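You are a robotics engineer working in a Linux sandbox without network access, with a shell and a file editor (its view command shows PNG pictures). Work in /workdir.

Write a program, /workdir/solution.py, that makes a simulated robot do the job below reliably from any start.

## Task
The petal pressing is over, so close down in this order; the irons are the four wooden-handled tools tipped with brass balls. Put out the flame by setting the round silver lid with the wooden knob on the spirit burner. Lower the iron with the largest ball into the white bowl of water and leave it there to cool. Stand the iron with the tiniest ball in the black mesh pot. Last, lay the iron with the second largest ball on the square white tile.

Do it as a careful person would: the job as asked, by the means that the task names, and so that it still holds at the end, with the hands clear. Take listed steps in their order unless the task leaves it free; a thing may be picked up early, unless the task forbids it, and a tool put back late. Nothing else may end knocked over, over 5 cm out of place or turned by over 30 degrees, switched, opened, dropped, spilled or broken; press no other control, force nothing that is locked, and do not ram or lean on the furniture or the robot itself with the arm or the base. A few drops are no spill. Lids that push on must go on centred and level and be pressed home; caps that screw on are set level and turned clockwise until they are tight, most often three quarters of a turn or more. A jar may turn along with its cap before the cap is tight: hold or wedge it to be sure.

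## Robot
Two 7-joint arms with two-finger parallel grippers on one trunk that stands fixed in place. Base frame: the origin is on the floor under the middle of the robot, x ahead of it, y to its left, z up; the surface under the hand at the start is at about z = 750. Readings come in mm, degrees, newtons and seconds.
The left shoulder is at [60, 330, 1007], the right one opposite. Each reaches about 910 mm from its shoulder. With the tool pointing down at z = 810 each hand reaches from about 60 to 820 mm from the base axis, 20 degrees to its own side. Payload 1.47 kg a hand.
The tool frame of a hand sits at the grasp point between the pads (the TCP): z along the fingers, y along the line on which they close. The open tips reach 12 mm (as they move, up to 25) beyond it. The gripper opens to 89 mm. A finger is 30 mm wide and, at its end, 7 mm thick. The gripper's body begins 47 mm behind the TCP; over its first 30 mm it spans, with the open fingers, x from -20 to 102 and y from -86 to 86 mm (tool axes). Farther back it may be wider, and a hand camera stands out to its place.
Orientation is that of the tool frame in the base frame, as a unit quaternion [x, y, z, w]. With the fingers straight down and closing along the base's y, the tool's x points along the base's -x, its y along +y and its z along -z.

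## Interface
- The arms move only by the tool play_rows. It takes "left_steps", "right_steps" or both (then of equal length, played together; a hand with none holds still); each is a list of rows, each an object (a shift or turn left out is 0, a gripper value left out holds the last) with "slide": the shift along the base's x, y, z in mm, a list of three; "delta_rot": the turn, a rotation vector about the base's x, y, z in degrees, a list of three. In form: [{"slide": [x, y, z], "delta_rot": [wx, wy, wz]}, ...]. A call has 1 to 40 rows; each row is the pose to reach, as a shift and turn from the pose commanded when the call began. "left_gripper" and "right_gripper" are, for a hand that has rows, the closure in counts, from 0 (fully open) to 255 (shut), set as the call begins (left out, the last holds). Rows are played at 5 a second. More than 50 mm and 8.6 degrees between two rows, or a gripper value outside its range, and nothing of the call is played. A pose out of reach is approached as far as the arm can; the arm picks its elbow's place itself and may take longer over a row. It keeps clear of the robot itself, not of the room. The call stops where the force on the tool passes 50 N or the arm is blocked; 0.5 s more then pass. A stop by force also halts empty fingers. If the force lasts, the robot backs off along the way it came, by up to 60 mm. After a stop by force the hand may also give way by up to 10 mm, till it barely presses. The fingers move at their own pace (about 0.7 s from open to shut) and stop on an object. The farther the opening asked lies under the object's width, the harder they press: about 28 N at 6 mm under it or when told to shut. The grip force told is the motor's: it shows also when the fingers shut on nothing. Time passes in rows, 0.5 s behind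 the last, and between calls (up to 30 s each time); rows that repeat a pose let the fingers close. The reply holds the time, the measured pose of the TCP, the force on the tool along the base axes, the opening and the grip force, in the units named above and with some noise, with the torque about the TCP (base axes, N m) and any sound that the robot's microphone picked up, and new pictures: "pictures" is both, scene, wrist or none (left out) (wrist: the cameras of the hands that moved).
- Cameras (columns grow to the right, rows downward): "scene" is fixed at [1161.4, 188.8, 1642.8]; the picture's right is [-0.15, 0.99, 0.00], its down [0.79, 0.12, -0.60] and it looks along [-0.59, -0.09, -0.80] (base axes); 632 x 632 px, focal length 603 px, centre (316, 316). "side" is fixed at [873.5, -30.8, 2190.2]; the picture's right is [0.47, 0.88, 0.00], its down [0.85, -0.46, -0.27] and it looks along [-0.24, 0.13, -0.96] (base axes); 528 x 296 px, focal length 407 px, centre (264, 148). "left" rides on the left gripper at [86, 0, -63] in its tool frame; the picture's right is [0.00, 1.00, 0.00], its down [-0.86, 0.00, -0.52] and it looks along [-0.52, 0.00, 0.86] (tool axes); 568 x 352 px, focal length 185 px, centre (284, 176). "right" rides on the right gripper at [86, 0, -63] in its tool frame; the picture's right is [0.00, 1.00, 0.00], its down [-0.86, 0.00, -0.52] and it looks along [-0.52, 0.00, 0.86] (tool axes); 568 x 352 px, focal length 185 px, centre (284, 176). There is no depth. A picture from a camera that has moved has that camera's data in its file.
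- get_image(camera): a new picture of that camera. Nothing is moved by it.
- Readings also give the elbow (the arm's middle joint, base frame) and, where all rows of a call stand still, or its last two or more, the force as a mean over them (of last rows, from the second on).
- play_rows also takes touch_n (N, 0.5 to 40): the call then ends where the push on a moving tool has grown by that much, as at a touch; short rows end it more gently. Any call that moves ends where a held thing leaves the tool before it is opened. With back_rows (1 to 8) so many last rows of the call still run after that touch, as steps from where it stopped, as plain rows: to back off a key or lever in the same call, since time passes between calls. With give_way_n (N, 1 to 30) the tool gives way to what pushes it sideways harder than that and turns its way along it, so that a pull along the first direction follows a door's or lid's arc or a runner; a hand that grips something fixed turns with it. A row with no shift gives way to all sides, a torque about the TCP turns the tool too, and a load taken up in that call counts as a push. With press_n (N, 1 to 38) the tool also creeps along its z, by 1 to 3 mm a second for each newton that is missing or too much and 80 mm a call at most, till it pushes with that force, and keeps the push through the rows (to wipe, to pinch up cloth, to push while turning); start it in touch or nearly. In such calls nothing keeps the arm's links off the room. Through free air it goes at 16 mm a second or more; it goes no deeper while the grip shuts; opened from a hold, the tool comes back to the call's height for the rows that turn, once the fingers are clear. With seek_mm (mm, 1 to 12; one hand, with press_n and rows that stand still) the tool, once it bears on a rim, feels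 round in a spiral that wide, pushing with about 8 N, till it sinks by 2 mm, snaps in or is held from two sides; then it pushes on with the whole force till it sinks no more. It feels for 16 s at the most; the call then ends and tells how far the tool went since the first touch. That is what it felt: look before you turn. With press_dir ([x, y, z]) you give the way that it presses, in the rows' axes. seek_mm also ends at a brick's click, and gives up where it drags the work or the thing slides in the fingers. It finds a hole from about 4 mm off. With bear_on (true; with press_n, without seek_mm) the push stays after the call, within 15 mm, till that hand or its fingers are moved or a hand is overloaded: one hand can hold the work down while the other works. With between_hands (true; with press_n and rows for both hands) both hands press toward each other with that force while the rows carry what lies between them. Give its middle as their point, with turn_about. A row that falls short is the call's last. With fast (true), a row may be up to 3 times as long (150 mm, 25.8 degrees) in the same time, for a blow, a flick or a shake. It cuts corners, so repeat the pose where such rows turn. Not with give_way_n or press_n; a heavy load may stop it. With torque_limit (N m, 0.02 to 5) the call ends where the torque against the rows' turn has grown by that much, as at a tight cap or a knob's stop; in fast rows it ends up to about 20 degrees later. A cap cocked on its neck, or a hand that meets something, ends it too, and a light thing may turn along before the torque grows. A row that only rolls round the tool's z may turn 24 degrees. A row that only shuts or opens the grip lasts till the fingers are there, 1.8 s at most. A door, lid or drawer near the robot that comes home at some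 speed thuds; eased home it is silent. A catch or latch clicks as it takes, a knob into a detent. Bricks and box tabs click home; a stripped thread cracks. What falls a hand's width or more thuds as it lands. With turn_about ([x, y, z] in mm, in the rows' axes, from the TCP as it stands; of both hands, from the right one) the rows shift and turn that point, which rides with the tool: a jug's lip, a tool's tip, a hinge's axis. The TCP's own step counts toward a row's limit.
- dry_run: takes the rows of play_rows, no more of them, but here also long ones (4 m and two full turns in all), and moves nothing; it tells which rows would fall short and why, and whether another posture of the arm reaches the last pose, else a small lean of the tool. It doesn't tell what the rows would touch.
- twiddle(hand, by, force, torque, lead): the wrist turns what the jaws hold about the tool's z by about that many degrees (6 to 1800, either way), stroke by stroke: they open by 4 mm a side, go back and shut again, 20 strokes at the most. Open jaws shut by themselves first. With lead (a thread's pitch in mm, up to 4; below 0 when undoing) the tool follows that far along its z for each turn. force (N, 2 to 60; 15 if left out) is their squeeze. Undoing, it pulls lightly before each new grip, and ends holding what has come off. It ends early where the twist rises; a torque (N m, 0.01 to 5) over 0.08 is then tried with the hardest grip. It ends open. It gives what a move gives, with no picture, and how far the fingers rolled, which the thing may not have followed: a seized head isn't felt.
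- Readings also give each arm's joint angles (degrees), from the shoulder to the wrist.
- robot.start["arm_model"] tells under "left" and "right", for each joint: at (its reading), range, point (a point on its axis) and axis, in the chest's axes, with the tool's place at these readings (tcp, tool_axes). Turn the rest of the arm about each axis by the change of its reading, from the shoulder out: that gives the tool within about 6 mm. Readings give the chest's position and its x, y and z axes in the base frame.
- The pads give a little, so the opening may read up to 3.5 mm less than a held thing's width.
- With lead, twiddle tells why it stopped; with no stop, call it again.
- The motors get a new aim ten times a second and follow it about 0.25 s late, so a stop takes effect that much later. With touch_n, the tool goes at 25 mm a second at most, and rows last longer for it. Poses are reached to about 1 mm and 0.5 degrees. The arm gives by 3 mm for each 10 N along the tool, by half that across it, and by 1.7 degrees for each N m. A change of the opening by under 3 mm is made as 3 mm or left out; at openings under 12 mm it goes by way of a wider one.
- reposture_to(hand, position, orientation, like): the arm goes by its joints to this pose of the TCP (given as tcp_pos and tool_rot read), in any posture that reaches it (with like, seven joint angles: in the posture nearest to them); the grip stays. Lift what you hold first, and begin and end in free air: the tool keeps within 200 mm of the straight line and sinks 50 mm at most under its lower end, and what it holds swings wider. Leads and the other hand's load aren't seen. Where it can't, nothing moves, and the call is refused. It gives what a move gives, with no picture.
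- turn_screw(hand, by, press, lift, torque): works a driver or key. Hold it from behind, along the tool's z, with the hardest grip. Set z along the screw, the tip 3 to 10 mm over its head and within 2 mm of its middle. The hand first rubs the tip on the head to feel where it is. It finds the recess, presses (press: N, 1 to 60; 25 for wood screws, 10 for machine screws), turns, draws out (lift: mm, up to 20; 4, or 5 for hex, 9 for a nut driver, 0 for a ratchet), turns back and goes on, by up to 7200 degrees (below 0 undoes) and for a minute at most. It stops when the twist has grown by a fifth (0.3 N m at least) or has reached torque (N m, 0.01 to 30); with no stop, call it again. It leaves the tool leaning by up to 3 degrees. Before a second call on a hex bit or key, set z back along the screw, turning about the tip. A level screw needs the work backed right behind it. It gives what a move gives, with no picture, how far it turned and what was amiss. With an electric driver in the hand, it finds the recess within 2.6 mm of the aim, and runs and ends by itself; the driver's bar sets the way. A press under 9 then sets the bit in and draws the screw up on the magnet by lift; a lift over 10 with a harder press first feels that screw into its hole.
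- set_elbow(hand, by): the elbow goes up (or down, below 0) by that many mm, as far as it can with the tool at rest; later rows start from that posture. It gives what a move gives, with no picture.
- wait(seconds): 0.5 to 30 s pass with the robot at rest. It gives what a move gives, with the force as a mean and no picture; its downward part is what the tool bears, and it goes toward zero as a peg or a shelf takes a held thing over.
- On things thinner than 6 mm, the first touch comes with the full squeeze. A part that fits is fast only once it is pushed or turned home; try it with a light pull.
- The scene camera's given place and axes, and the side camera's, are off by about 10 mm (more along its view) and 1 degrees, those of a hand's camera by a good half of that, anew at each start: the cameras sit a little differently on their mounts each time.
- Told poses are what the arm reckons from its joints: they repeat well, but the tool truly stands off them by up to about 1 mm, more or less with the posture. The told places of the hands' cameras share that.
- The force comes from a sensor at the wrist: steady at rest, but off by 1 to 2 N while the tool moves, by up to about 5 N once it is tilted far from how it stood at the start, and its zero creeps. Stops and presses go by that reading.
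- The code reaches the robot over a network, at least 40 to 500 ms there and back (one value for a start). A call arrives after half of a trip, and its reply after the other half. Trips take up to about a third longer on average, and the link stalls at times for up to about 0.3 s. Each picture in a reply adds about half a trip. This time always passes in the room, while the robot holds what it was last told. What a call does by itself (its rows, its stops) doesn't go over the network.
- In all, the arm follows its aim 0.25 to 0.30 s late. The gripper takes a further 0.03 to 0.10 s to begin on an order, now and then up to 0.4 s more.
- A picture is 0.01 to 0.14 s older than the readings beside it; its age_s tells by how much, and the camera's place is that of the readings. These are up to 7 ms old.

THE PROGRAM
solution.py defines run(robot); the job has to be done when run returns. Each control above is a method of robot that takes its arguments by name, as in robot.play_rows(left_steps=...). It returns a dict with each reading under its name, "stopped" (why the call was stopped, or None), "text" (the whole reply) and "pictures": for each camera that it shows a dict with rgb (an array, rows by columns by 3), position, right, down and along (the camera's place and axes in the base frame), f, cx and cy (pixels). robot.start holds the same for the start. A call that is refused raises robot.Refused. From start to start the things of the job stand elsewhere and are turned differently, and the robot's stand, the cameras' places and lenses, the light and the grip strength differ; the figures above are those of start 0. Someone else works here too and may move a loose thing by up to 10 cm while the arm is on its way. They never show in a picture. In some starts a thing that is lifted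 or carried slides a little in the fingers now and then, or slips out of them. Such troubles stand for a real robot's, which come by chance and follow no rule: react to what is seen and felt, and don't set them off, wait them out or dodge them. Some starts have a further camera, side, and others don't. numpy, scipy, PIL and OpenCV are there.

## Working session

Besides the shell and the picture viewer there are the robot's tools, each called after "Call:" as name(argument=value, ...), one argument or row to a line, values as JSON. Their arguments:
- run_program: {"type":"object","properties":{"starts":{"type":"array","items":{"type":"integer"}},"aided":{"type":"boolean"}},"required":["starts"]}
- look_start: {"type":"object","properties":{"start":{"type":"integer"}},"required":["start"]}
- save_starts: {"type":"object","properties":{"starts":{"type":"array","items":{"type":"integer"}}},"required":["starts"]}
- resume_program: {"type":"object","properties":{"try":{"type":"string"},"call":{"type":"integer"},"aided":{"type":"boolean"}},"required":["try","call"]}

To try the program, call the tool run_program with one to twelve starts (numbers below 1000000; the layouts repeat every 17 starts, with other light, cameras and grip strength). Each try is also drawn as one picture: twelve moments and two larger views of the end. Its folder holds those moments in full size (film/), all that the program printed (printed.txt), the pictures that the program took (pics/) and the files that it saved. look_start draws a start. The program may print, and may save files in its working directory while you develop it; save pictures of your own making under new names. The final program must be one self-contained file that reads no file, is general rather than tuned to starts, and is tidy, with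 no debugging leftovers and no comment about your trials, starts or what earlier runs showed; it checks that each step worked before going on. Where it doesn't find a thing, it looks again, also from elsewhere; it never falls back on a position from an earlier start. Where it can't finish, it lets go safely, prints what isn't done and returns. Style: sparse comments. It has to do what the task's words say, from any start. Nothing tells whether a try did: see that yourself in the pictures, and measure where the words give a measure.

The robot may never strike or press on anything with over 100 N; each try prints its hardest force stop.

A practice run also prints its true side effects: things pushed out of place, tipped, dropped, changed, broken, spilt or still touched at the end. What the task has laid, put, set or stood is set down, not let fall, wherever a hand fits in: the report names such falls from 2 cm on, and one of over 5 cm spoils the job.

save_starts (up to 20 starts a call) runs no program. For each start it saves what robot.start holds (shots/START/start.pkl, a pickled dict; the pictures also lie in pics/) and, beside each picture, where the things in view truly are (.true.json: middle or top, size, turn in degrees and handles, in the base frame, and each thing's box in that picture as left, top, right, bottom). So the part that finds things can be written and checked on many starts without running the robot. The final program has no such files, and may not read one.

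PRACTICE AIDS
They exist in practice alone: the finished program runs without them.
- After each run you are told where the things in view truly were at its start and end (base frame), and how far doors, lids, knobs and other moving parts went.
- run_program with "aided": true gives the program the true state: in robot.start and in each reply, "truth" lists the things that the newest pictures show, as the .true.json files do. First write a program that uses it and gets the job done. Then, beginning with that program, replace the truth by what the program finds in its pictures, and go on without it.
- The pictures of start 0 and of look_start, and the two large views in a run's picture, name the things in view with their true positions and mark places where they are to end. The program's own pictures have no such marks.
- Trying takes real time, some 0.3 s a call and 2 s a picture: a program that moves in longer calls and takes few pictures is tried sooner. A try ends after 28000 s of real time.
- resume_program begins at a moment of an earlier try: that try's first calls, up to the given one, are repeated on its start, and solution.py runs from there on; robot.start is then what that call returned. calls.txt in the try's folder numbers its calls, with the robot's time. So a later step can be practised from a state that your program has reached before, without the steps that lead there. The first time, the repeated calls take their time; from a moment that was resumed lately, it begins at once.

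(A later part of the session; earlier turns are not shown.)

```bash
cd /workdir && cat src/p4_job.py
```

```text
# ---------------------------------------------------------------- the job

KINDS = {"lid": Lid, "burner": Burner, "bowl": Bowl, "pot": Pot, "tile": Tile}
IRONS = ("large iron", "medium iron", "small iron", "tiny iron")
STEPS = {"lid": "lid on the burner", "large iron": "largest iron into the bowl",
         "tiny iron": "tiniest iron into the pot", "medium iron": "second largest iron onto the tile"}
OVER_CLUTTER, OVER_ALL = TABLE + 72, TABLE + 230
HOVER = 45.0
# Where the right hand's camera looks (x, y), from how far, and the hand's yaw and tilt; mirrored for the left.
SURVEY = ((400, -130, 350, 160, 15), (720, -100, 390, 130, 0), (420, -120, 360, 80, 5), (430, -140, 340, 0, 15))
LOOKOUTS = ((420, 0, 420, 110, 20), (700, -50, 430, 140, 5), (380, -320, 400, 90, 20), (650, -350, 420, 110, 10))


def lowest(balls):
    return float((balls[:, 2] - balls[:, 3]).min())


def turn_between(a, b):
    return rot(unit(np.cross(a, b)) * np.degrees(np.arccos(np.clip(a @ b, -1, 1))))


def shifted(thing, other):
    if isinstance(thing, Iron):
        return float(np.linalg.norm(thing.station([0, 180]) - other.station([0, 180]), axis=1).max())
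    return apart(thing.place, other.place)


def iron_grasp(station, tilt, iron):
    """The hand's pose on a handle, with the camera toward the ball and the finger tips clear of what is below."""
    frame = tool_frame(iron.x[3], tilt)
    floor = lowest(iron.balls()[:5])
    floor = TABLE if floor < TABLE + 3 else floor
    spot = iron.station(station)
    tips = finger_reach(26) * -frame[2, 2] + 15 * abs(frame[2, 0])
    return spot - frame[:, 2] * max((floor + 2 + tips - spot[2]) / -frame[2, 2], 9), frame


def lid_grasp(yaw, lid):
    frame = tool_frame(yaw)
    if elevation(lid.axis) < 85:
        frame = turn_between(UP, lid.axis) @ frame
    return lid.place - 12 * frame[:, 2], frame


def arc(pose, pivot, centre, degrees):
    """The hand keeps its frame while the pivot in its fingers rises on an arc about the centre."""
    axis = unit(np.cross(UP, centre - pivot))
    return [(pose[0] + (rot(axis * angle) - np.eye(3)) @ (pivot - centre), pose[1])
            for angle in np.linspace(0, degrees, int(abs(degrees) / 4) + 2)]


class Hold:
    """A thing in a hand, as it was with the hand at one pose."""

    def __init__(self, thing, pose):
        self.thing, (self.p, self.frame) = thing, pose

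    def thing_at(self, pose):
        turn = pose[1] @ self.frame.T
        return self.thing.moved(pose[0] - turn @ self.p, turn)

    def pose_for(self, point, goal, turn):
        """The hand's pose that turns the thing and brings one of its points to the goal."""
        return goal + turn @ (self.p - point), turn @ self.frame

    def pointing(self, yaw, rise):
        """The turn that points an iron this way without rolling it."""
        return tool_frame(yaw, rise) @ tool_frame(*self.thing.x[3:5]).T

    @property
    def pivot(self):
        """The point of an iron's axis that lies between the pads."""
        pads = self.p + 14 * self.frame[:, 2]
        return self.thing.place + self.thing.axis * ((pads - self.thing.place) @ self.thing.axis)


class Job:
    def __init__(self, robot):
        self.robot = robot
        readings = dict(robot.start)
        self.arms = [Arm(robot, hand, readings) for hand in HANDS]
        self.cameras = {name: Camera(name) for name in ("scene", *HANDS)}
        self.things = {}
        self.placed = []
        self.setbacks = {}
        self.carried = self.hold = None

    # ---- looking

    def view(self, name, picture, mask_fingers=True):
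        gap, blockers = None, []
        for arm in self.arms:
            if arm.hand == name:
                gap = arm.gap if mask_fingers else None
            else:
                blockers += [(ball[:3], ball[3] + 8) for ball in arm.model.balls(arm.joints, arm.gap)]
                blockers += [(ball[:3], ball[3] + 5) for ball in finger_balls(*arm.pose, arm.gap)]
        return View(self.cameras[name], picture, gap, blockers)

    def look(self, names=None, mask_fingers=True):
        return [self.view(name, self.robot.get_image(camera=name)["pictures"][name], mask_fingers)
                for name in names or ("scene", self.arm.hand)]

    def aim(self, x, y, distance, yaw, tilt):
        frame = tool_frame(yaw, tilt)
        self.travel(np.array([x, y, TABLE]) - frame @ (LENS + distance * SIGHT), frame)

    def views_from(self, spots):
        for x, y, distance, yaw, tilt in spots:
            try:
                self.aim(x, -self.arm.side * y, distance, -self.arm.side * yaw, tilt)
            except OutOfReach:
                continue
            yield self.look([self.arm.hand])[0]

    def survey(self):
        views = [self.view(name, picture) for name, picture in self.robot.start["pictures"].items()
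                 if name in self.cameras]
        for spots in (SURVEY, LOOKOUTS, SURVEY):
            fresh = []
            for arm in self.arms:
                self.use(arm)
                fresh += self.look(["scene"]) + list(self.views_from(spots))
            views += fresh
            balance_colours(views)
            if calibrate(views) > 1.5:
                continue
            irons = sorted(find(Iron, fresh)[:len(IRONS)], key=lambda iron: -iron.radius)
            if len(irons) == len(IRONS):
                self.things.update(zip(IRONS, irons))
            for name, kind in KINDS.items():
                for thing in [thing for thing in find(kind, fresh) if self.could_be(name, thing)][:1]:
                    self.things[name] = thing
            if len(self.things) == len(KINDS) + len(IRONS):
                return
        raise Trouble("not found: " + ", ".join(name for name in (*KINDS, *IRONS) if name not in self.things))

    def could_be(self, name, thing):
        irons = {other: self.things[other] for other in IRONS if other in self.things}
        if name in IRONS:
            return name == min(irons, key=lambda other: abs(irons[other].radius - thing.radius))
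        return name != "lid" or all(np.linalg.norm(iron.ball - thing.place) > 22 for iron in irons.values())

    def spot(self, name, views, everywhere=False):
        """Finds a known thing anew in the views; returns it, or None."""
        last = self.things[name]
        kind = type(last)
        options = [fit(last, views, (5, 3, 2.5), kind.tracking)]
        if everywhere or options[0].support < kind.enough + 0.15 or shifted(options[0], last) > 3:
            grid = WORKSPACE if everywhere else Grid(last.place - 230, last.place + 230, 2.0)
            options += [thing for thing in find(kind, views, grid)
                        if options[0].support < kind.enough or shifted(thing, options[0]) > 3]
        options = [thing for thing in options if thing.support >= kind.enough and self.could_be(name, thing)]
        if not options:
            return None
        self.things[name] = max(options, key=lambda thing: thing.support)
        return self.things[name]

    def locate(self, name):
        """Where a thing is now: seen from here, else from higher up, else from all round."""
        if self.spot(name, self.look()):
            return self.things[name]
        with contextlib.suppress(OutOfReach):
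            self.travel(self.arm.pose[0] + 120 * UP, self.arm.pose[1])
        views = self.look()
        if self.spot(name, views, True) or self.spot(name, views[1:]):
            return self.things[name]
        for arm in [self.arm] + [arm for arm in self.arms if arm is not self.arm and not self.hold]:
            self.use(arm)
            before = []
            for view in self.views_from(LOOKOUTS):
                if self.spot(name, [view, *before, *self.look(["scene"])], True) or self.spot(name, [view], True):
                    return self.things[name]
                before = [view]
        raise Trouble(f"the {name} is nowhere to be seen")

    def refresh(self):
        views = self.look(self.cameras)
        for name in self.things:
            if name not in ("burner", *self.placed):
                self.spot(name, views)

    # ---- moving

    def obstacles(self, *but):
        balls = [thing.balls() for name, thing in self.things.items() if name not in (*but, self.carried)]
        if not self.placed and "burner" in self.things and "burner" not in but:
            balls.append([(*(self.things["burner"].place + height * UP), 35) for height in range(10, 130, 25)])
        return np.vstack([np.zeros((0, 4)), *balls])

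    def body(self, pose):
        balls = [hand_balls(*pose, self.arm.gap), finger_balls(*pose, self.arm.gap)]
        return np.vstack(balls + ([self.hold.thing_at(pose).balls()] if self.hold else []))

    def play(self, poses, gap=None, touch=None):
        """Follows the poses; returns whether a touch ended the move."""
        stopped = self.arm.follow(poses, gap, touch)
        if self.hold and (self.arm.gap < 8 or "left the tool" in (stopped or "")):
            name, thing = self.carried, self.hold.thing_at(self.arm.pose)
            self.things[name], self.carried, self.hold = thing.fallen(), None, None
            raise Trouble(f"the {name} slipped out of the fingers")
        if stopped and touch is None:
            raise Trouble(stopped)
        return bool(stopped)

    def go(self, p, frame=None, step=15.0, touch=None):
        return self.play(self.arm.line(p, frame, step, 4.0), touch=touch)

    def travel(self, p, frame, gap=None, but=()):
        """Goes to a pose by a way that clears everything on the table."""
        arm, obstacles = self.arm, self.obstacles(*but)
        if not arm.is_near(p, frame, 15, 8):
            far = not self.hold and not arm.is_near(at_height(p, arm.pose[0][2]), frame, 130, 50)
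            if far or not arm.can_follow(sum(self.clear_way(p, frame, obstacles), [])):
                with contextlib.suppress(OutOfReach):
                    self.swing_toward(p, frame)
        if arm.is_near(p, frame, 15, 8):
            self.play(arm.line(p, frame), gap)
            return
        over, down = self.clear_way(p, frame, obstacles)
        if not arm.can_follow(over + down):
            raise OutOfReach("the arm can't get there")
        self.play(over, gap)
        self.play(down)

    def raised(self, pose, level):
        return pose[0] + max(level - lowest(self.body(pose)), 0) * UP, pose[1]

    def clear_way(self, p, frame, obstacles):
        arm, pace = self.arm, (25.0, 5.0) if self.hold else (40.0, 7.5)
        for level in np.arange(OVER_CLUTTER, OVER_ALL + 90, 30):
            first, second = self.raised(arm.pose, level), self.raised((p, frame), level)
            across = arm.line(*second, *pace, start=first)
            bodies = [self.body(pose) for pose in across]
            if all(lowest(body) > OVER_CLUTTER - 3 and clearance(body, obstacles) > 12 for body in bodies):
                break
        return arm.line(*first, *pace) + across, arm.line(p, frame, *pace, start=second) if second[0][2] > p[2] else []

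    def swing_toward(self, p, frame):
        """Goes high over the table by the joints; long straight moves would twist the arm's posture."""
        arm, first = self.arm, self.raised(self.arm.pose, OVER_ALL)
        if not arm.is_near(*first, 10, 5):
            self.play(arm.line(*first))
        above, inward = self.raised((p, frame), OVER_ALL)[0], unit(at_height(arm.model.shoulder - p, 0))
        arm.reposture(above + np.outer(range(0, 201, 40), inward), frame, like=(p, frame))

    def use(self, arm):
        """Makes this the working arm, with the other one out of its way."""
        for other in self.arms:
            if other is not arm:
                self.park(other)
        self.arm = arm

    def park(self, arm):
        self.arm = arm
        spot = np.array([380, 470 * arm.side, TABLE + 370])
        if np.linalg.norm(arm.pose[0] - spot) > 20:
            self.travel(spot, tool_frame(-90 * arm.side), None if self.hold else OPEN)

    # ---- taking hold and letting go

    def crowding(self, pose, gap, *but):
        """A cost for how near the hand comes to other things."""
        obstacles = self.obstacles(*but)
        fingers, hand = (clearance(balls(*pose, gap), obstacles) for balls in (finger_balls, hand_balls))
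        return max(4 - fingers, 0) + max(15 - hand, 0) / 3

    def grasp(self, name, choose):
        """choose() gives the arm, the opening, and the hand's pose as a function of the thing's."""
        for _ in range(6):
            planned = self.things[name]
            arm, gap, pose_on = choose()
            self.use(arm)
            p, frame = pose_on(planned)
            self.travel(p + HOVER * UP, frame, gap, but=[name])
            thing = self.locate(name)
            if shifted(thing, planned) > 8 or np.linalg.norm(self.arm.pose[0] - p) > HOVER + 10:
                continue
            p, frame = pose_on(thing)
            self.go(p + (HOVER - 10) * UP, frame)
            touched = self.go(p, frame, 12, touch=5) and arm.pose[0][2] > p[2] + 2.5
            still = fit(thing, self.look([arm.hand], mask_fingers=False), (4, 2.5), type(thing).tracking)
            DEBUG('at grasp', touched, still.x, still.support, shifted(still, thing))
            if touched or still.support < 0.45 or apart(still.place, thing.place) > 4:
                self.go(arm.pose[0] + HOVER * UP)
                self.locate(name)
                continue
            arm.grip(0)
            if 15 < arm.gap < 33:
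                self.carried, self.hold = name, Hold(thing, arm.pose)
                return
            arm.grip(gap)
            self.go(arm.pose[0] + HOVER * UP)
        raise Trouble(f"no grip on the {name}")

    def iron_grasps(self, name, stations, tilts):
        """The reachable grasps of an iron as (cost, arm, opening, pose function), the cheapest first."""
        iron, grasps = self.things[name], []
        styles = [(0.3 * i + 0.5 * j, functools.partial(iron_grasp, station, tilt))
                  for i, station in enumerate(stations) for j, tilt in enumerate(tilts)]
        for arm in self.arms:
            strains = arm.model.postures([pose_on(iron) for _, pose_on in styles])[1]
            for strain, (cost, pose_on) in zip(strains, styles):
                crowding, gap = min((self.crowding(pose_on(iron), gap, name) + (46 - gap) / 20, gap)
                                    for gap in (46, 40, 35))
                if np.isfinite(strain):
                    grasps.append((strain + cost + crowding + self.setbacks[arm], arm, gap, pose_on))
        if not grasps:
            raise OutOfReach(f"the {name} is out of reach")
        return sorted(grasps, key=lambda grasp: grasp[0])

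    def lift_iron(self, swings):
        """A heavy ball swings down till the handle bears on the hand, so the handle is raised about it first."""
        if swings:
            hold = self.hold
            slack = max(np.degrees(np.arccos(hold.thing.axis @ hold.frame[:, 2])) - 41, 0)
< truncated lines 318-376 >
...(yaw, self.grasp_tilt()) @ hold.frame.T), pivot, ball

    def grasp_tilt(self):
        return float(np.clip(90 - np.degrees(np.arccos(self.hold.thing.axis @ self.hold.frame[:, 2])), -10, 20))

    def laying_poses(self, middle, yaw):
        """From the ball's touching down to the handle's."""
        pose, pivot, ball = self.lying_pose(middle, yaw)
        return arc(pose, pivot, ball, max(-self.hold.thing_at(pose).x[4], 0))[::-1]

    def lay_iron(self, middle, yaw):
        poses = [(p + 2 * UP, frame) for p, frame in self.laying_poses(middle, yaw)]
        self.travel(poses[0][0] + 40 * UP, poses[0][1])
        if self.go(*poses[0], step=10, touch=6) and self.arm.pose[0][2] > poses[0][0][2] + 8:
            raise Trouble("something is in the way")
        self.play(poses, touch=6)
        self.go(self.arm.pose[0] - 8 * UP, step=1.5, touch=3)
        self.let_go(42, 70 * UP)

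    def put_back(self):
        """Sets down what is held where it was taken from, and leaves the hand open and clear."""
        if self.hold:
            home = self.things[self.carried]
            with contextlib.suppress(Trouble):
                if isinstance(home, Iron):
                    self.lay_iron(home.middle, home.x[3])
                else:
                    self.travel(*self.hold.pose_for(self.hold.thing.place, home.place + 20 * UP, np.eye(3)))
        if self.hold:
            self.go(self.arm.pose[0] - (lowest(self.body(self.arm.pose)) - TABLE + 8) * UP, step=3, touch=3)
            self.let_go(42, 70 * UP)
        self.go(*self.raised(self.arm.pose, OVER_CLUTTER))
        self.arm.grip(OPEN)

    # ---- the lid

    def choose_lid_grasp(self):
        lid, seat, options = self.things["lid"], self.things["burner"].place + 30 * UP, []
        yaws = np.arange(0, 360, 20)
        for arm in self.arms:
            poses = [lid_grasp(yaw, lid) for yaw in yaws] + [(seat, tool_frame(yaw)) for yaw in yaws]
            strains = arm.model.postures(poses)[1].reshape(2, -1).sum(0) + self.setbacks[arm]
            for yaw, strain, pose in zip(yaws, strains, poses):
                hides_burner = abs(np.cos(np.radians(yaw - azimuth(seat - lid.place))))
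                options.append((strain + hides_burner + self.crowding(pose, 50, "lid"), arm, yaw))
        cost, arm, yaw = min(options, key=lambda option: option[0])
        if not np.isfinite(cost):
            raise OutOfReach("the lid or the burner is out of reach")
        return arm, 50, functools.partial(lid_grasp, yaw)

    def lid_pose(self, offset):
        """The hand's pose with the lid level and this far from its seat."""
        lid = self.hold.thing
        turn = turn_between(lid.axis, UP) if elevation(lid.axis) < 87 else np.eye(3)
        return self.hold.pose_for(lid.mouth, self.things["burner"].seat + offset, turn)

    def seat_lid(self, miss):
        """Lowers the lid till it touches; returns whether it has gone down to its seat."""
        p, frame = self.lid_pose(np.append(miss, 0))
        self.go(p + 45 * UP, frame)
        touched = self.go(p + 20 * UP, frame, touch=4) or self.go(p - 8 * UP, frame, step=2, touch=3)
        DEBUG('seat', touched, self.arm.pose[0] - p)
        if touched and self.arm.pose[0][2] < p[2] + 6:
            return True
        self.go(p + 55 * UP, frame)
        return False

    def cover_burner(self, name):
        self.grasp(name, self.choose_lid_grasp)
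        self.go(self.arm.pose[0] + 40 * UP)
        self.inspect_hold()
        sideways = self.arm.pose[1][:, 1] * (1, 1, 0)
        sideways *= np.sign(sideways @ (self.arm.pose[0] - self.things["burner"].place))
        for miss in np.vstack([[0, 0], [0, 0], circle(3.5, 6)]):
            self.bring_over("burner", lambda: self.lid_pose(95 * sideways + 55 * UP))
            if self.seat_lid(miss):
                self.let_go(42, 90 * UP)
                return
        raise Trouble("the lid doesn't go onto the burner")

    def is_on_burner(self, name):
        seated = Lid([*(self.things["burner"].seat + Lid.KNOB_HEIGHT * UP), 0, 0])
        views = self.look()
        lid = fit(seated, views, (8, 4, 2.5), (8, 8, 8, 0.01, 0.01))
        DEBUG('on burner', lid.x, lid.place - seated.place, lid.support)
        if lid.support < 0.45 or np.abs(lid.place - seated.place).max() > 7:
            return False
        if self.flame_shows():
            self.arm.call("wait", seconds=4)
            if self.flame_shows():
                return False
        self.things[name] = lid
        return True

    def flame_shows(self):
        points = ring(self.things["burner"].place + 7 * UP, 19)[0]
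        shares = [view.sample(np.maximum(view.layers["wood"], view.layers["blue"]), view.project(points)[None]).mean()
                  for view in self.look(self.cameras) if view.sees(points).all()]
        DEBUG('flame', shares)
        return min(shares, default=0) > 0.2

    # ---- the bowl

    def quench_pose(self, hold, yaw, height):
        bowl, iron = self.things["bowl"], hold.thing
        rest = bowl.place + 4 * direction(yaw) + (iron.radius - Bowl.DEPTH + height) * UP
        return hold.pose_for(iron.ball, rest, hold.pointing(yaw, -36.5))

    def quench_yaw(self):
        """The heading in the bowl that is easy on the arm and keeps the handle clear of the work to come."""
        yaws = np.arange(0, 360, 15)
        poses = [self.quench_pose(self.hold, yaw, 0) for yaw in yaws]
        costs = self.arm.model.postures(poses)[1] + np.abs(wrap(yaws - self.hold.thing.x[3])) / 120
        later = [self.things[name].station(s) for name in ("tiny iron", "medium iron") for s in (0, 100, 200)]
        later += [self.things["tile"].place, self.things["pot"].place, self.things["pot"].place - (150, 0, 0)]
        for i, pose in enumerate(poses):
            room = min(apart(self.hold.thing_at(pose).station(20), spot) for spot in later)
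            costs[i] += self.crowding(pose, 50, "bowl") + 3 * ramp(room, 170, 50)
        if not np.isfinite(costs.min()):
            raise OutOfReach("the bowl is out of reach")
        return yaws[costs.argmin()]

    def is_in_bowl(self, name):
        bowl, radius = self.things["bowl"], self.things[name].radius
        places, axes = [], []
        for yaw, beyond in itertools.product(range(0, 360, 2), (-8, 0, 8, 16)):
            axes.append(direction(yaw, -32 + 0.45 * beyond))
            ball = bowl.place + beyond * direction(yaw) + (radius - Bowl.DEPTH) * UP
            places.append(ball - axes[-1] * (Iron.SHAFT_END + radius - Iron.NECK))
        iron = best_iron(places, axes, radius, self.look())
        DEBUG('in bowl', iron.x, iron.ball, iron.support, iron.seen)
        if iron.support < 0.5 or apart(iron.ball, bowl.place) > 30 or iron.ball[2] > bowl.place[2] - 20:
            return False
        self.things[name] = iron
        return True

    def quench(self, name):
        self.grasp(name, lambda: self.iron_grasps(name, (82, 74, 90), (10, 0, 22))[0][1:])
        self.lift_iron(swings=True)
        self.bring_over("bowl", lambda: self.quench_pose(self.hold, self.quench_yaw(), 68))
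        yaw = self.hold.thing.x[3]
        self.go(*self.quench_pose(self.hold, yaw, 60))
        if not self.go(*self.quench_pose(self.hold, yaw, 8), step=8, touch=3):
            self.go(*self.quench_pose(self.hold, yaw, -4), step=1.5, touch=2)
        if self.arm.pose[0][2] > self.quench_pose(self.hold, yaw, 12)[0][2]:
            raise Trouble("the iron met something above the bowl's bottom")
        self.let_go(50, 100 * UP)

    # ---- the pot

    def standing_poses(self, arm, hold):
        """Poses that stand the iron on the pot's floor, leaning a little, as (cost, pose), the cheapest first."""
        pot, iron, poses = self.things["pot"], hold.thing, []
        outward = unit(pot.place - arm.model.shoulder)
        for yaw, roll in itertools.product(range(0, 360, 20), range(0, 360, 15)):
            axis = direction(yaw, -75)
            turn = rot(axis * roll) @ turn_between(iron.axis, axis)
            fingers = turn @ hold.frame[:, 2]
            if fingers[2] < -0.2 and fingers @ outward > 0.1:
                poses.append(self.standing_pose(hold, turn))
        if not poses:
            return []
        places, frames = (np.array(part) for part in zip(*poses))
        joints, costs = arm.model.postures(poses)
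        costs += arm.model.solve(places + Pot.ENTRY * UP, frames, joints)[1]
        obstacles = self.obstacles()
        for i in np.flatnonzero(np.isfinite(costs)):
            balls = arm.model.balls(joints[i], 60)
            room = min(clearance(balls, obstacles), lowest(balls) - TABLE - 45)
            costs[i] += 2 * ramp(room, 30, 5) if room > 5 else np.inf
        return [(costs[i], poses[i]) for i in np.argsort(costs) if np.isfinite(costs[i])]

    def standing_pose(self, hold, turn):
        iron = hold.thing
        foot = self.things["pot"].place + 3 * direction(azimuth(turn @ iron.axis)) + (iron.radius - Pot.DEPTH) * UP
        return hold.pose_for(iron.ball, foot, turn)

    def choose_standing_grasp(self, name):
        options, grasps = [], self.iron_grasps(name, (42, 32), (35, 22, 45, 10))
        for arm in self.arms:
            for cost, _, gap, pose_on in [grasp for grasp in grasps if grasp[1] is arm]:
                poses = self.standing_poses(arm, Hold(self.things[name], pose_on(self.things[name])))
                if poses:
                    options.append((cost + poses[0][0], arm, gap, pose_on))
                    break
        DEBUG('stand options', [(round(o[0], 2), o[1].hand, o[2], o[3].args) for o in options])
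        return min(options or grasps, key=lambda option: option[0])[1:]

    def pose_over_pot(self):
        here = self.arm.pose[1]
        options = self.standing_poses(self.arm, self.hold)
        if not options:
            raise OutOfReach("the pot is out of reach")
        p, frame = min(options, key=lambda o: o[0] + np.linalg.norm(rotvec(o[1][1] @ here.T)) / 200)[1]
        return p + Pot.ENTRY * UP, frame

    def is_in_pot(self, name):
        pot, radius = self.things["pot"], self.things[name].radius
        places, axes = [], []
        for yaw, beyond, skew in itertools.product(range(0, 360, 4), range(0, 35, 4), (-12, 0, 12)):
            axes.append(direction(yaw, -74 + 0.52 * beyond))
            ball = pot.place + beyond * direction(yaw) + skew * direction(yaw + 90) + (radius - Pot.DEPTH) * UP
            places.append(ball - axes[-1] * (Iron.SHAFT_END + radius - Iron.NECK))
        iron = best_iron(places, axes, radius, self.look())
        DEBUG('in pot', iron.x, iron.ball, iron.support, iron.seen)
        if iron.support < 0.3 or apart(iron.ball, pot.place) > 45 or iron.x[4] > -45:
            return False
        self.things[name] = iron
        return True

    def stand_in_pot(self, name):
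        self.grasp(name, lambda: self.choose_standing_grasp(name))
        self.lift_iron(swings=False)
        if not self.standing_poses(self.arm, self.hold):
            self.lay_iron(*self.tile_place())
            raise OutOfReach("the iron is passed on to the other arm")
        self.bring_over("pot", self.pose_over_pot)
        p, frame = self.standing_pose(self.hold, np.eye(3))
        self.go(p + (Pot.ENTRY - 8) * UP, frame)
        if not self.go(p + 8 * UP, frame, step=8, touch=3):
            self.go(p - 8 * UP, frame, step=1.5, touch=2)
        if self.arm.pose[0][2] > p[2] + 14:
            self.go(p + Pot.ENTRY * UP, frame)
            raise Trouble("the iron met something above the pot's floor")
        self.let_go(60, -65 * frame[:, 2])

    # ---- the tile

    def tile_place(self):
        """The iron goes along the diagonal that suits the arm best."""
        tile = self.things["tile"]
        middle, yaws = tile.place + Iron.THICKEST * UP, tile.x[3] + np.arange(45, 360, 90)
        poses = [self.lying_pose(middle, yaw)[0] for yaw in yaws]
        costs = self.arm.model.postures(poses)[1] + np.abs(wrap(yaws - self.hold.thing.x[3])) / 120
        costs += [self.crowding(pose, 42) for pose in poses]
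        if not np.isfinite(costs.min()):
            raise OutOfReach("the tile is out of reach")
        return middle, yaws[costs.argmin()]

    def pose_over_tile(self):
        p, frame = self.laying_poses(*self.tile_place())[0]
        return p + 65 * UP, frame

    def is_on_tile(self, name):
        iron, tile = self.locate(name), self.locate("tile")
        ends = (np.array([iron.station(13), iron.ball]) - tile.place) @ rot(UP * tile.x[3])
        return np.abs(ends[:, :2]).max() < Tile.HALF - 5 and np.abs(ends[:, 2] - Iron.THICKEST).max() < 8

    def lay_on_tile(self, name):
        self.grasp(name, lambda: self.iron_grasps(name, (92, 82, 72), (10, 0, 22))[0][1:])
        self.lift_iron(swings=False)
        self.bring_over("tile", self.pose_over_tile)
        self.lay_iron(*self.tile_place())

    # ---- all together

    def confirm(self, name, goal, check):
        """Checks from here, else from two more sides, that the thing is where it belongs."""
        if check(name):
            return True
        outward = azimuth(self.things[goal].place - self.arm.model.shoulder)
        for yaw in (outward - 35, outward + 35):
            with contextlib.suppress(OutOfReach):
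                self.aim(*self.things[goal].place[:2], 340, yaw, 35)
                if goal != "burner":
                    self.spot(goal, self.look())
                if check(name):
                    return True
        return False

    def attempt(self, name, goal, move, check):
        self.setbacks = dict.fromkeys(self.arms, 0)
        for _ in range(7):
            try:
                self.refresh()
                move(name)
            except (Trouble, self.robot.Refused) as trouble:
                print(f"{STEPS[name]}: {trouble}")
                self.setbacks[self.arm] += 3 * isinstance(trouble, OutOfReach)
                with contextlib.suppress(Trouble, self.robot.Refused):
                    self.put_back()
            if self.hold:
                break
            if apart(self.things[name].place, self.things[goal].place) < 130 and self.confirm(name, goal, check):
                self.placed.append(name)
                return
        raise Trouble(f"giving up on the {name}")

    def close_down(self):
        self.survey()
        self.attempt("lid", "burner", self.cover_burner, self.is_on_burner)
        self.attempt("large iron", "bowl", self.quench, self.is_in_bowl)
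        self.attempt("tiny iron", "pot", self.stand_in_pot, self.is_in_pot)
        self.attempt("medium iron", "tile", self.lay_on_tile, self.is_on_tile)


def run(robot):
    job = Job(robot)
    for part in (job.close_down, job.put_back, lambda: job.park(job.arm)):
        try:
            part()
        except (Trouble, robot.Refused) as trouble:
            print(trouble)
    left = [step for name, step in STEPS.items() if name not in job.placed]
    print("Not done: " + "; ".join(left) if left else "Done.")
```

```bash
cd /workdir && sed -n 312,380p src/p4_job.py
```

```text
    def lift_iron(self, swings):
        """A heavy ball swings down till the handle bears on the hand, so the handle is raised about it first."""
        if swings:
            hold = self.hold
            slack = max(np.degrees(np.arccos(hold.thing.axis @ hold.frame[:, 2])) - 41, 0)
            self.play(arc(self.arm.pose, hold.pivot, hold.thing.ball, slack))
            turn = hold.pointing(hold.thing.x[3], hold.thing.x[4] - slack)
            self.hold = Hold(hold.thing.moved(hold.thing.ball - turn @ hold.thing.ball, turn), self.arm.pose)
        self.go(self.arm.pose[0] + 75 * UP)
        self.inspect_hold()

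    def inspect_hold(self):
        """Measures how the thing sits in the fingers; returns how far it is from where it was thought to be."""
        for _ in range(2):
            views, pose = self.look(mask_fingers=False), self.arm.pose
            hold = Hold(self.hold.thing_at(pose), pose)
            expected, frame = hold.thing, pose[1]
            if isinstance(expected, Iron):
                places, axes = [], []
                for angle in range(-24, 67, 3):
                    turn = rot(frame[:, 1] * -angle)
                    for slide, sink in itertools.product(range(-20, 33, 4), (-4, 0, 4, 8)):
                        axes.append(turn @ expected.axis)
                        places.append(hold.pivot + turn @ (expected.place - hold.pivot)
                                      + slide * axes[-1] + sink * frame[:, 2])
                thing = best_iron(places, axes, expected.radius, views)
            else:
                fits = []
                for angle, sink in ((0, 0), (0, 6), (-15, 3), (15, 3), (-30, 3), (30, 3)):
                    turn = rot(frame[:, 1] * angle)
                    guess = expected.moved(expected.place - turn @ expected.place + sink * frame[:, 2], turn)
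                    fits.append(fit(guess, views, (5, 3, 2), (3, 3, 3, 0.1, 0.1)))
                thing = max(fits, key=lambda lid: lid.support - np.linalg.norm(lid.mouth - expected.mouth) / 150)
            DEBUG('hold', expected.x, thing.x, thing.support, thing.seen)
            if thing.support * thing.seen > 0.4:
                self.hold = Hold(thing, pose)
                return float(np.abs(thing.balls() - expected.balls()).max())
            self.go(pose[0] + 25 * UP)
        raise Trouble(f"the {self.carried} isn't seen in the hand")

    def bring_over(self, name, plan):
        """Carries to the pose that plan() gives, until the goal and the hold are as they were planned for."""
        for _ in range(6):
            planned, pose = self.things[name], plan()
            self.travel(*pose, but=[name])
            slid = self.inspect_hold()
            moved = shifted(self.locate(name), planned)
            if slid < 8 and moved < 8 and np.linalg.norm(self.arm.pose[0] - pose[0]) < 10:
                return
        raise Trouble(f"could not line up with the {name}")

    def let_go(self, gap, retreat):
        self.things[self.carried] = self.hold.thing_at(self.arm.pose)
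        self.carried = self.hold = None
        for opening in np.arange(self.arm.gap + 5, gap - 4, 10):
            self.arm.grip(opening)
        self.arm.grip(gap)
        self.go(self.arm.pose[0] + retreat, step=12)

    def lying_pose(self, middle, yaw):
        """The hand's pose with the held iron lying level there, and the iron's pivot and ball."""
        iron, hold, along = self.hold.thing, self.hold, direction(yaw)
        pivot, ball = (middle + along * ((point - iron.middle) @ iron.axis) for point in (hold.pivot, iron.ball))
        return hold.pose_for(hold.pivot, pivot, tool_frame(yaw, self.grasp_tilt()) @ hold.frame.T), pivot, ball

    def grasp_tilt(self):
        return float(np.clip(90 - np.degrees(np.arccos(self.hold.thing.axis @ self.hold.frame[:, 2])), -10, 20))
```

```bash
cd /workdir && cat src/p3_arm.py; cat src/p0_head.py; cat devwrap.py
```

```text
# ---------------------------------------------------------------- arms

OPEN = 89.0
LENS = np.array([86.0, 0.0, -63.0])
SIGHT = np.array([-0.52, 0.0, 0.854])


class Trouble(Exception):
    """A step did not go as planned."""


class OutOfReach(Trouble):
    """No posture of the arm gets there."""


def finger_reach(gap):
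    """How far the finger tips stand beyond the TCP at this opening."""
    return np.interp(gap, [0, 20, 45, 65, 89], [25, 24.5, 22.5, 19, 12])


def swing_and_yaw(frame):
    swing = unit(np.cross(-UP, frame[:, 2])) * np.degrees(np.arccos(np.clip(-frame[2, 2], -1, 1)))
    return swing, azimuth(rot(-swing) @ frame[:, 0])


def hand_balls(p, frame, gap):
    """The gripper without its finger ends, as rows of x, y, z, radius."""
    side = 26 + 0.38 * gap
    balls = np.array([(*LENS, 21), (58, 0, -105, 16), (-46, 0, -100, 24), (0, side, -40, 22), (0, -side, -40, 22),
                      (0, 24, -90, 38), (0, -24, -90, 38), (0, 0, -135, 46), (0, 0, -185, 44), (0, 0, -240, 52)], float)
    balls[:, :3] = balls[:, :3] @ frame.T + p
    return balls


def finger_balls(p, frame, gap):
    tip = finger_reach(gap)
    balls = np.array([(x, y * (gap / 2 + r), z, r) for x in (-11, 0, 11) for y in (-1, 1)
                      for z, r in ((tip - 4, 4), (tip - 16, 5), (tip - 30, 7))], float)
    balls[:, :3] = balls[:, :3] @ frame.T + p
    return balls


def clearance(balls, others):
    if not len(others):
        return np.inf
    between = np.linalg.norm(balls[:, None, :3] - others[None, :, :3], axis=2)
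    return float((between - balls[:, None, 3] - others[None, :, 3]).min())


class Kinematics:
    def __init__(self, start, hand):
        model = start["arm_model"][hand]
        chest, origin = np.array(start["chest axes"]), np.array(start["chest position"])
        self.rest = np.array(model["at"])
        self.low, self.high = np.array(model["range"], float).T + [[2], [-2]]
        self.low[3] = 30  # the elbow is straight a little below this
        self.points = np.array(model["point"]) @ chest + origin
        self.axes = unit(np.array(model["axis"]) @ chest)
        self.tcp = np.array(model["tcp"]) @ chest + origin
        self.tool = (np.array(model["tool_axes"]) @ chest).T
        self.shoulder = self.points[0]

    def forward(self, q):
        turn, shift, points, axes = np.tile(np.eye(3), (len(q), 1, 1)), np.zeros((len(q), 3)), [], []
        for i in range(7):
            points.append(turn @ self.points[i] + shift)
            axes.append(turn @ self.axes[i])
            turn = turn @ rot(np.outer(q[:, i] - self.rest[i], self.axes[i]))
            shift = points[-1] - turn @ self.points[i]
        return turn @ self.tcp + shift, turn @ self.tool, np.stack(points, 1), np.stack(axes, 1)

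    def solve(self, places, frames, q):
        """Joint angles for many poses at once, and each posture's strain (infinite out of reach)."""
        for i in range(70):
            tcp, tool, points, axes = self.forward(q)
            miss = np.hstack([places - tcp, 200 * np.radians(rotvec(frames @ tool.transpose(0, 2, 1)))])
            jt = np.concatenate([np.cross(axes, tcp[:, None] - points), 200 * axes], 2)
            j = jt.transpose(0, 2, 1)
            ease = np.maximum(self.low + 15 - q, 0) - np.maximum(q - self.high + 15, 0)
            ease[:, 2] -= 0.15 * q[:, 2]
            ease = np.radians(ease[..., None]) * (0.3 if i < 55 else 0)
            step = jt @ np.linalg.solve(j @ jt + 60 * np.eye(6), miss[..., None] - j @ ease) + ease
            step = np.degrees(step[..., 0])
            q = np.clip(q + step / np.maximum(np.abs(step).max(1, keepdims=True) / 15, 1), self.low, self.high)
        room = np.minimum(q - self.low, self.high - q)
        strain = (ramp(room, 25, 0) ** 2).sum(1) + (q[:, 2] / 90) ** 2 + (q[:, 4] / 110) ** 2
        strain += 0.6 * ramp(q[:, 3], 100, 40) + ramp(q[:, 5], 20, -5)
        return q, np.where(np.linalg.norm(miss, axis=1) < 1, strain, np.inf)

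    def postures(self, poses):
        """The easiest posture for each pose, and its strain."""
        places, frames = (np.array(part) for part in zip(*poses))
        seeds = np.array([(-0.8 * swivel, 10, swivel, 95, 0, 70, roll)
                          for swivel, roll in ((0, -120), (0, 0), (0, 120), (-50, -80), (50, 80))], float)
        q = np.tile(seeds, (len(poses), 1, 1))
        q[:, :, 0] += np.sign(self.axes[0, 2]) * azimuth((places - self.shoulder).T)[:, None]
        q, strain = self.solve(places.repeat(len(seeds), 0), frames.repeat(len(seeds), 0), q.reshape(-1, 7))
        best = strain.reshape(len(poses), -1).argmin(1) + len(seeds) * np.arange(len(poses))
        return q[best], strain[best]

    def balls(self, q, gap):
        """The arm from the shoulder to the gripper, as rows of x, y, z, radius."""
        tcp, tool, points, axes = (part[0] for part in self.forward(np.array([q], float)))
        back = axes[4] * np.sign(axes[4] @ (points[3] - points[4]))
        chain = [points[0], points[2], points[3], points[4] + 230 * back, points[4]]
        links = np.vstack([np.linspace(a, b, 5) for a, b in zip(chain, chain[1:])])
        return np.vstack([np.column_stack([links, np.linspace(66, 54, len(links))]), hand_balls(tcp, tool, gap)])


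class Arm:
    def __init__(self, robot, hand, readings):
        self.robot, self.hand, self.readings = robot, hand, readings
        self.model = Kinematics(robot.start, hand)
        self.side = np.sign(self.model.shoulder[1])

    @property
    def pose(self):
        return (np.array(self.readings[self.hand + "_tcp_pos"], float),
                Rotation.from_quat(self.readings[self.hand + "_tool_rot"]).as_matrix())

    @property
    def gap(self):
        return self.readings[self.hand + "_finger_gap"]

    @property
    def joints(self):
        return np.array(self.readings[self.hand + "_joint angles"], float)

    def is_near(self, p, frame, distance, angle):
        p0, frame0 = self.pose
        return np.linalg.norm(p - p0) < distance and np.linalg.norm(rotvec(frame @ frame0.T)) < angle

    def line(self, p, frame=None, step=35.0, turn=7.0, start=None):
        """Poses on a straight way, turning in the sense that keeps the last joint in its range."""
        p0, frame0 = start or self.pose
        frame = frame0 if frame is None else frame
        (swing0, yaw0), (swing1, yaw1) = swing_and_yaw(frame0), swing_and_yaw(frame)
        out0, out1 = (azimuth(a - 150 * f[:, 2] - self.model.shoulder) for a, f in ((p0, frame0), (p, frame)))
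        yaw = wrap(yaw1 - yaw0)
        if abs(yaw) > 40:
            before = wrap(yaw0 - out0)
            if start is None and abs(before) > 120:
                before = (yaw0 - out0) % (-360 * np.sign(self.joints[6] * self.model.axes[0, 2] or 1))
            yaw = out1 + wrap(yaw1 - out1) - out0 - before
        n = int(max(np.linalg.norm(p - p0) / step, np.hypot(yaw, np.linalg.norm(swing1 - swing0)) / turn)) + 1
        pace = np.ones(n) if n < 3 else np.concatenate([[0.3, 0.7], np.ones(n - 2), [0.7, 0.3]])
        return [(p0 + (p - p0) * t, rot(swing0 + (swing1 - swing0) * t) @ tool_frame(yaw0 + yaw * t))
                for t in np.cumsum(pace) / pace.sum()]

    def rows(self, poses):
        p0, frame0 = self.pose
        return {self.hand + "_steps": [{"slide": (p - p0).tolist(), "delta_rot": rotvec(frame @ frame0.T).tolist()}
                                       for p, frame in poses]}

    def can_follow(self, poses):
        picked = np.unique(np.linspace(0, len(poses) - 1, 30).round().astype(int))
        reply = self.robot.dry_run(**self.rows([poses[i] for i in picked]))
        DEBUG('dry', reply['text'][:200])
        return self.hand + " hand would fall short" not in reply

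    def call(self, control, **arguments):
        reply = getattr(self.robot, control)(**arguments)
        self.readings.update(reply)
        return reply

    def follow(self, poses, gap=None, touch=None):
        """Plays the poses and returns why the arm stopped early, or None."""
        options = {} if touch is None else {"touch_n": touch}
        if gap is not None:
            options[self.hand + "_gripper"] = int(np.clip(round(255 * (1 - gap / OPEN)), 0, 255))
        for i in range(0, len(poses), 24):
            part = poses[i:i + 24]
            stopped = self.call("play_rows", **self.rows(part), **options)["stopped"]
            if stopped:
                return stopped
            if not self.is_near(*part[-1], 6, 4):
                raise OutOfReach("the arm fell short")
        return None

    def reposture(self, places, frame, like):
        """Goes by the joints to one of the places, an early one if it is easy, in a posture that suits like."""
        seeds = self.model.postures([like])[0].repeat(len(places), 0)
        joints, strains = self.model.solve(places, np.array([frame] * len(places)), seeds)
        best = (strains + 0.25 * np.arange(len(places))).argmin()
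        try:
            self.call("reposture_to", hand=self.hand, position=places[best].tolist(), like=joints[best].tolist(),
                      orientation=Rotation.from_matrix(frame).as_quat().tolist())
        except self.robot.Refused as refusal:
            raise OutOfReach(str(refusal)) from refusal

    def grip(self, gap):
        self.follow([self.pose] * 2, gap)


"""Closes down a petal-pressing table: lid on the burner, three irons to the bowl, the pot and the tile."""
import contextlib
import functools
import itertools

import cv2
import numpy as np
from scipy import ndimage
from scipy.optimize import least_squares
from scipy.spatial.transform import Rotation

TABLE = 750.0
UP = np.array([0.0, 0.0, 1.0])
HANDS = ("left", "right")


# ---------------------------------------------------------------- geometry

def unit(v):
    v = np.asarray(v, float)
    return v / np.maximum(np.linalg.norm(v, axis=-1, keepdims=True), 1e-9)


def wrap(angle):
    return (angle + 180) % 360 - 180


def ramp(x, zero, one):
    return np.clip((x - zero) / (one - zero), 0, 1)


def rot(vector):
    return Rotation.from_rotvec(vector, degrees=True).as_matrix()


def rotvec(matrix):
    return Rotation.from_matrix(matrix).as_rotvec(degrees=True)


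def direction(yaw, rise=0.0):
    a, b = np.radians(yaw), np.radians(rise)
    return np.array([np.cos(a) * np.cos(b), np.sin(a) * np.cos(b), np.sin(b)])


def azimuth(v):
    return np.degrees(np.arctan2(v[1], v[0]))


def elevation(v):
    return np.degrees(np.arctan2(v[2], np.hypot(v[0], v[1])))


def at_height(p, z):
    return np.array([p[0], p[1], z], float)


def apart(a, b):
    return float(np.hypot(a[0] - b[0], a[1] - b[1]))


def tool_frame(yaw, tilt=0.0):
    """Fingers down, camera side toward yaw; tilt swings the fingers toward yaw."""
    return rot(UP * yaw) @ rot([0, -tilt, 0]) @ np.diag([1.0, -1.0, -1.0])




# ---- dev wrapper
import pickle, time, traceback, sys
np.set_printoptions(precision=1, suppress=True, linewidth=200, legacy='1.25')
_LOG = open('log.txt', 'w'); _S = dict(t=0); _T = {}; _SH = []
def DEBUG(*a): print(_S['t'], *a, file=_LOG, flush=True)
_NAMES = {'lid': 'snuffer lid', 'burner': 'spirit burner', 'bowl': 'water bowl', 'pot': 'pen pot', 'tile': 'ceramic tile', **{n: n.replace(' ', ' ball ') for n in IRONS}}
def _err(name, th):
    t = _T.get(_NAMES[name])
    if t is None or th is None: return ''
    c = np.array(t.get('top', t.get('centre')))
    m = th.middle + 1.2 * th.axis if name in IRONS else th.place - 13 * th.axis if name == 'lid' else th.place - UP * {'burner': 21, 'bowl': 27, 'pot': 48, 'tile': 0 if 'top' in t else 4}[name]
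    return f"ERR {m - c} true {c} {t['yaw']} {t.get('tilt')}" + (' BIG' if np.abs(m - c).max() > 3.5 else '')
class _Proxy:
    def __init__(s, r):
        s.r = r; s.start = r.start; s.Refused = r.Refused; s.note(r.start)
    def note(s, o):
        for t in o.get('truth', []):
            a = _T.get(t['name']); _T[t['name']] = t
            if a and t['name'] in _NAMES.values() and t['name'] != _NAMES.get(getattr(_S.get('job'), 'carried', None)):
                c0, c1 = (np.array(x.get('top', x.get('centre'))) for x in (a, t))
                if apart(c0, c1) > 5: DEBUG('JUMP', t['name'], c0, c1, a['yaw'], t['yaw'], t.get('tilt'))
        _S.update({k: v for k, v in o.items() if k not in ('pictures', 'text', 'truth', 'arm_model')})
    def __getattr__(s, n):
        def f(**k):
            try: o = getattr(s.r, n)(**k)
            except s.Refused as e: DEBUG('REFUSED', n, e); raise
            s.note(o)
            if n in ('play_rows', 'reposture_to', 'wait'):
                h = k.get('hand') or ('left' if 'left_steps' in k else 'right')
                who = '<'.join(x.name for x in traceback.extract_stack()[-2::-1] if x.name not in ('call', 'follow', 'play', 'go')).split('<attempt')[0].split('<_s<')[0][:44]
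                c = getattr(_S.get('job'), 'carried', None); t = _T.get(_NAMES.get(c))
                if t and any(x['name'] == t['name'] for x in o.get('truth', [])):
                    rel = (np.array(t['centre']) - o[h + '_tcp_pos']) @ Rotation.from_quat(o[h + '_tool_rot']).as_matrix()
                    if _S.get('rel') is not None and np.linalg.norm(rel - _S['rel']) > 3 and 'let_go' not in who: DEBUG('REL', c, who, _S['rel'], rel, 'at', t['centre'])
                    _S['rel'] = rel
                elif who.startswith('grip<grasp'):
                    _S['rel'] = min(((np.array(x['centre']) - o[h + '_tcp_pos']) @ Rotation.from_quat(o[h + '_tool_rot']).as_matrix() for x in _T.values() if 'iron' in x['name'] or 'lid' in x['name']), key=lambda r: np.linalg.norm(r * (1, 5, 1)), default=None)
                DEBUG('  mv' if n == 'play_rows' else n.upper(), who, h[0], len(k.get(h + '_steps', [])), o[h + '_tcp_pos'], 'F', o[h + '_force'], 'gap', o[h + '_finger_gap'], o[h + '_grasp_force'], np.round(o[h + '_joint angles']).astype(int), (o['stopped'] or '').replace('the force on the tool changed by as much as was asked', 'TOUCH')[:90], [l for l in o['text'].split('\n') if 'sound' in l or 'heard' in l] or '')
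            return o
        return f
_view = Job.view
def _v(self, name, picture, mask_fingers=True):
    v = _view(self, name, picture, mask_fingers)
    st = [x.name for x in traceback.extract_stack()]
    tag = 'survey' if 'survey' in st else '/'.join(x for x in st[st.index('attempt') + 1:-1] if x not in ('look', '<listcomp>', '<lambda>') and x[0] != '_') if 'attempt' in st else 'other'
    _SH.append(dict(picture, rgb=cv2.imencode('.png', np.asarray(picture['rgb'], np.uint8))[1], clear=np.packbits(v.clear > .5), cam=name, tag=tag, state={k: x for k, x in _S.items() if k != 'job'}, truth=dict(_T), things={k: t.x for k, t in self.things.items()}, carried=self.carried, hold=self.hold and self.hold.thing_at(self.arm.pose).x, arm=self.arm.hand))
    v.index = len(_SH) - 1
    return v
Job.view = _v
_spot = Job.spot
def _sp(self, name, views, everywhere=False):
    last = self.things[name]; r = _spot(self, name, views, everywhere)
    DEBUG('spot', name, [v.index for v in views], 'NONE' if r is None else f'{r.x} sup {r.support:.2f} seen {r.seen:.1f}' + (f' MOVED {shifted(r, last):.0f}' if shifted(r, last) > 5 else ''), _err(name, r))
    return r
Job.spot = _sp
_ih = Job.inspect_hold
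def _i(self, *a, **k):
    r = _ih(self, *a, **k); DEBUG('held', self.carried, len(_SH) - 1, 'SLID' if r > 4 else 'slid', round(r, 1), _err(self.carried, self.hold.thing)); return r
Job.inspect_hold = _i
_sv = Job.survey
def _s(self):
    _S['job'] = self; _sv(self)
    for k, t in self.things.items(): DEBUG('found', k, t.x, round(t.support, 2), _err(k, t))
    _S['cams'] = {k: (c.mount, c.gains) for k, c in self.cameras.items()}; DEBUG('mounts', {k: c.mount for k, c in self.cameras.items()})
Job.survey = _s
_run = run; _print = print
def print(*a, **k):
    if 'file' not in k: DEBUG('PRINT', *a)
    _print(*a, **k)
def run(robot):
    try: _run(_Proxy(robot))
    finally:
        DEBUG('cpu', time.process_time()); pickle.dump(dict(shots=_SH, cams=_S.get('cams'), start={k: v for k, v in robot.start.items() if k != 'pictures'}), open('shots.pkl', 'wb'))
```

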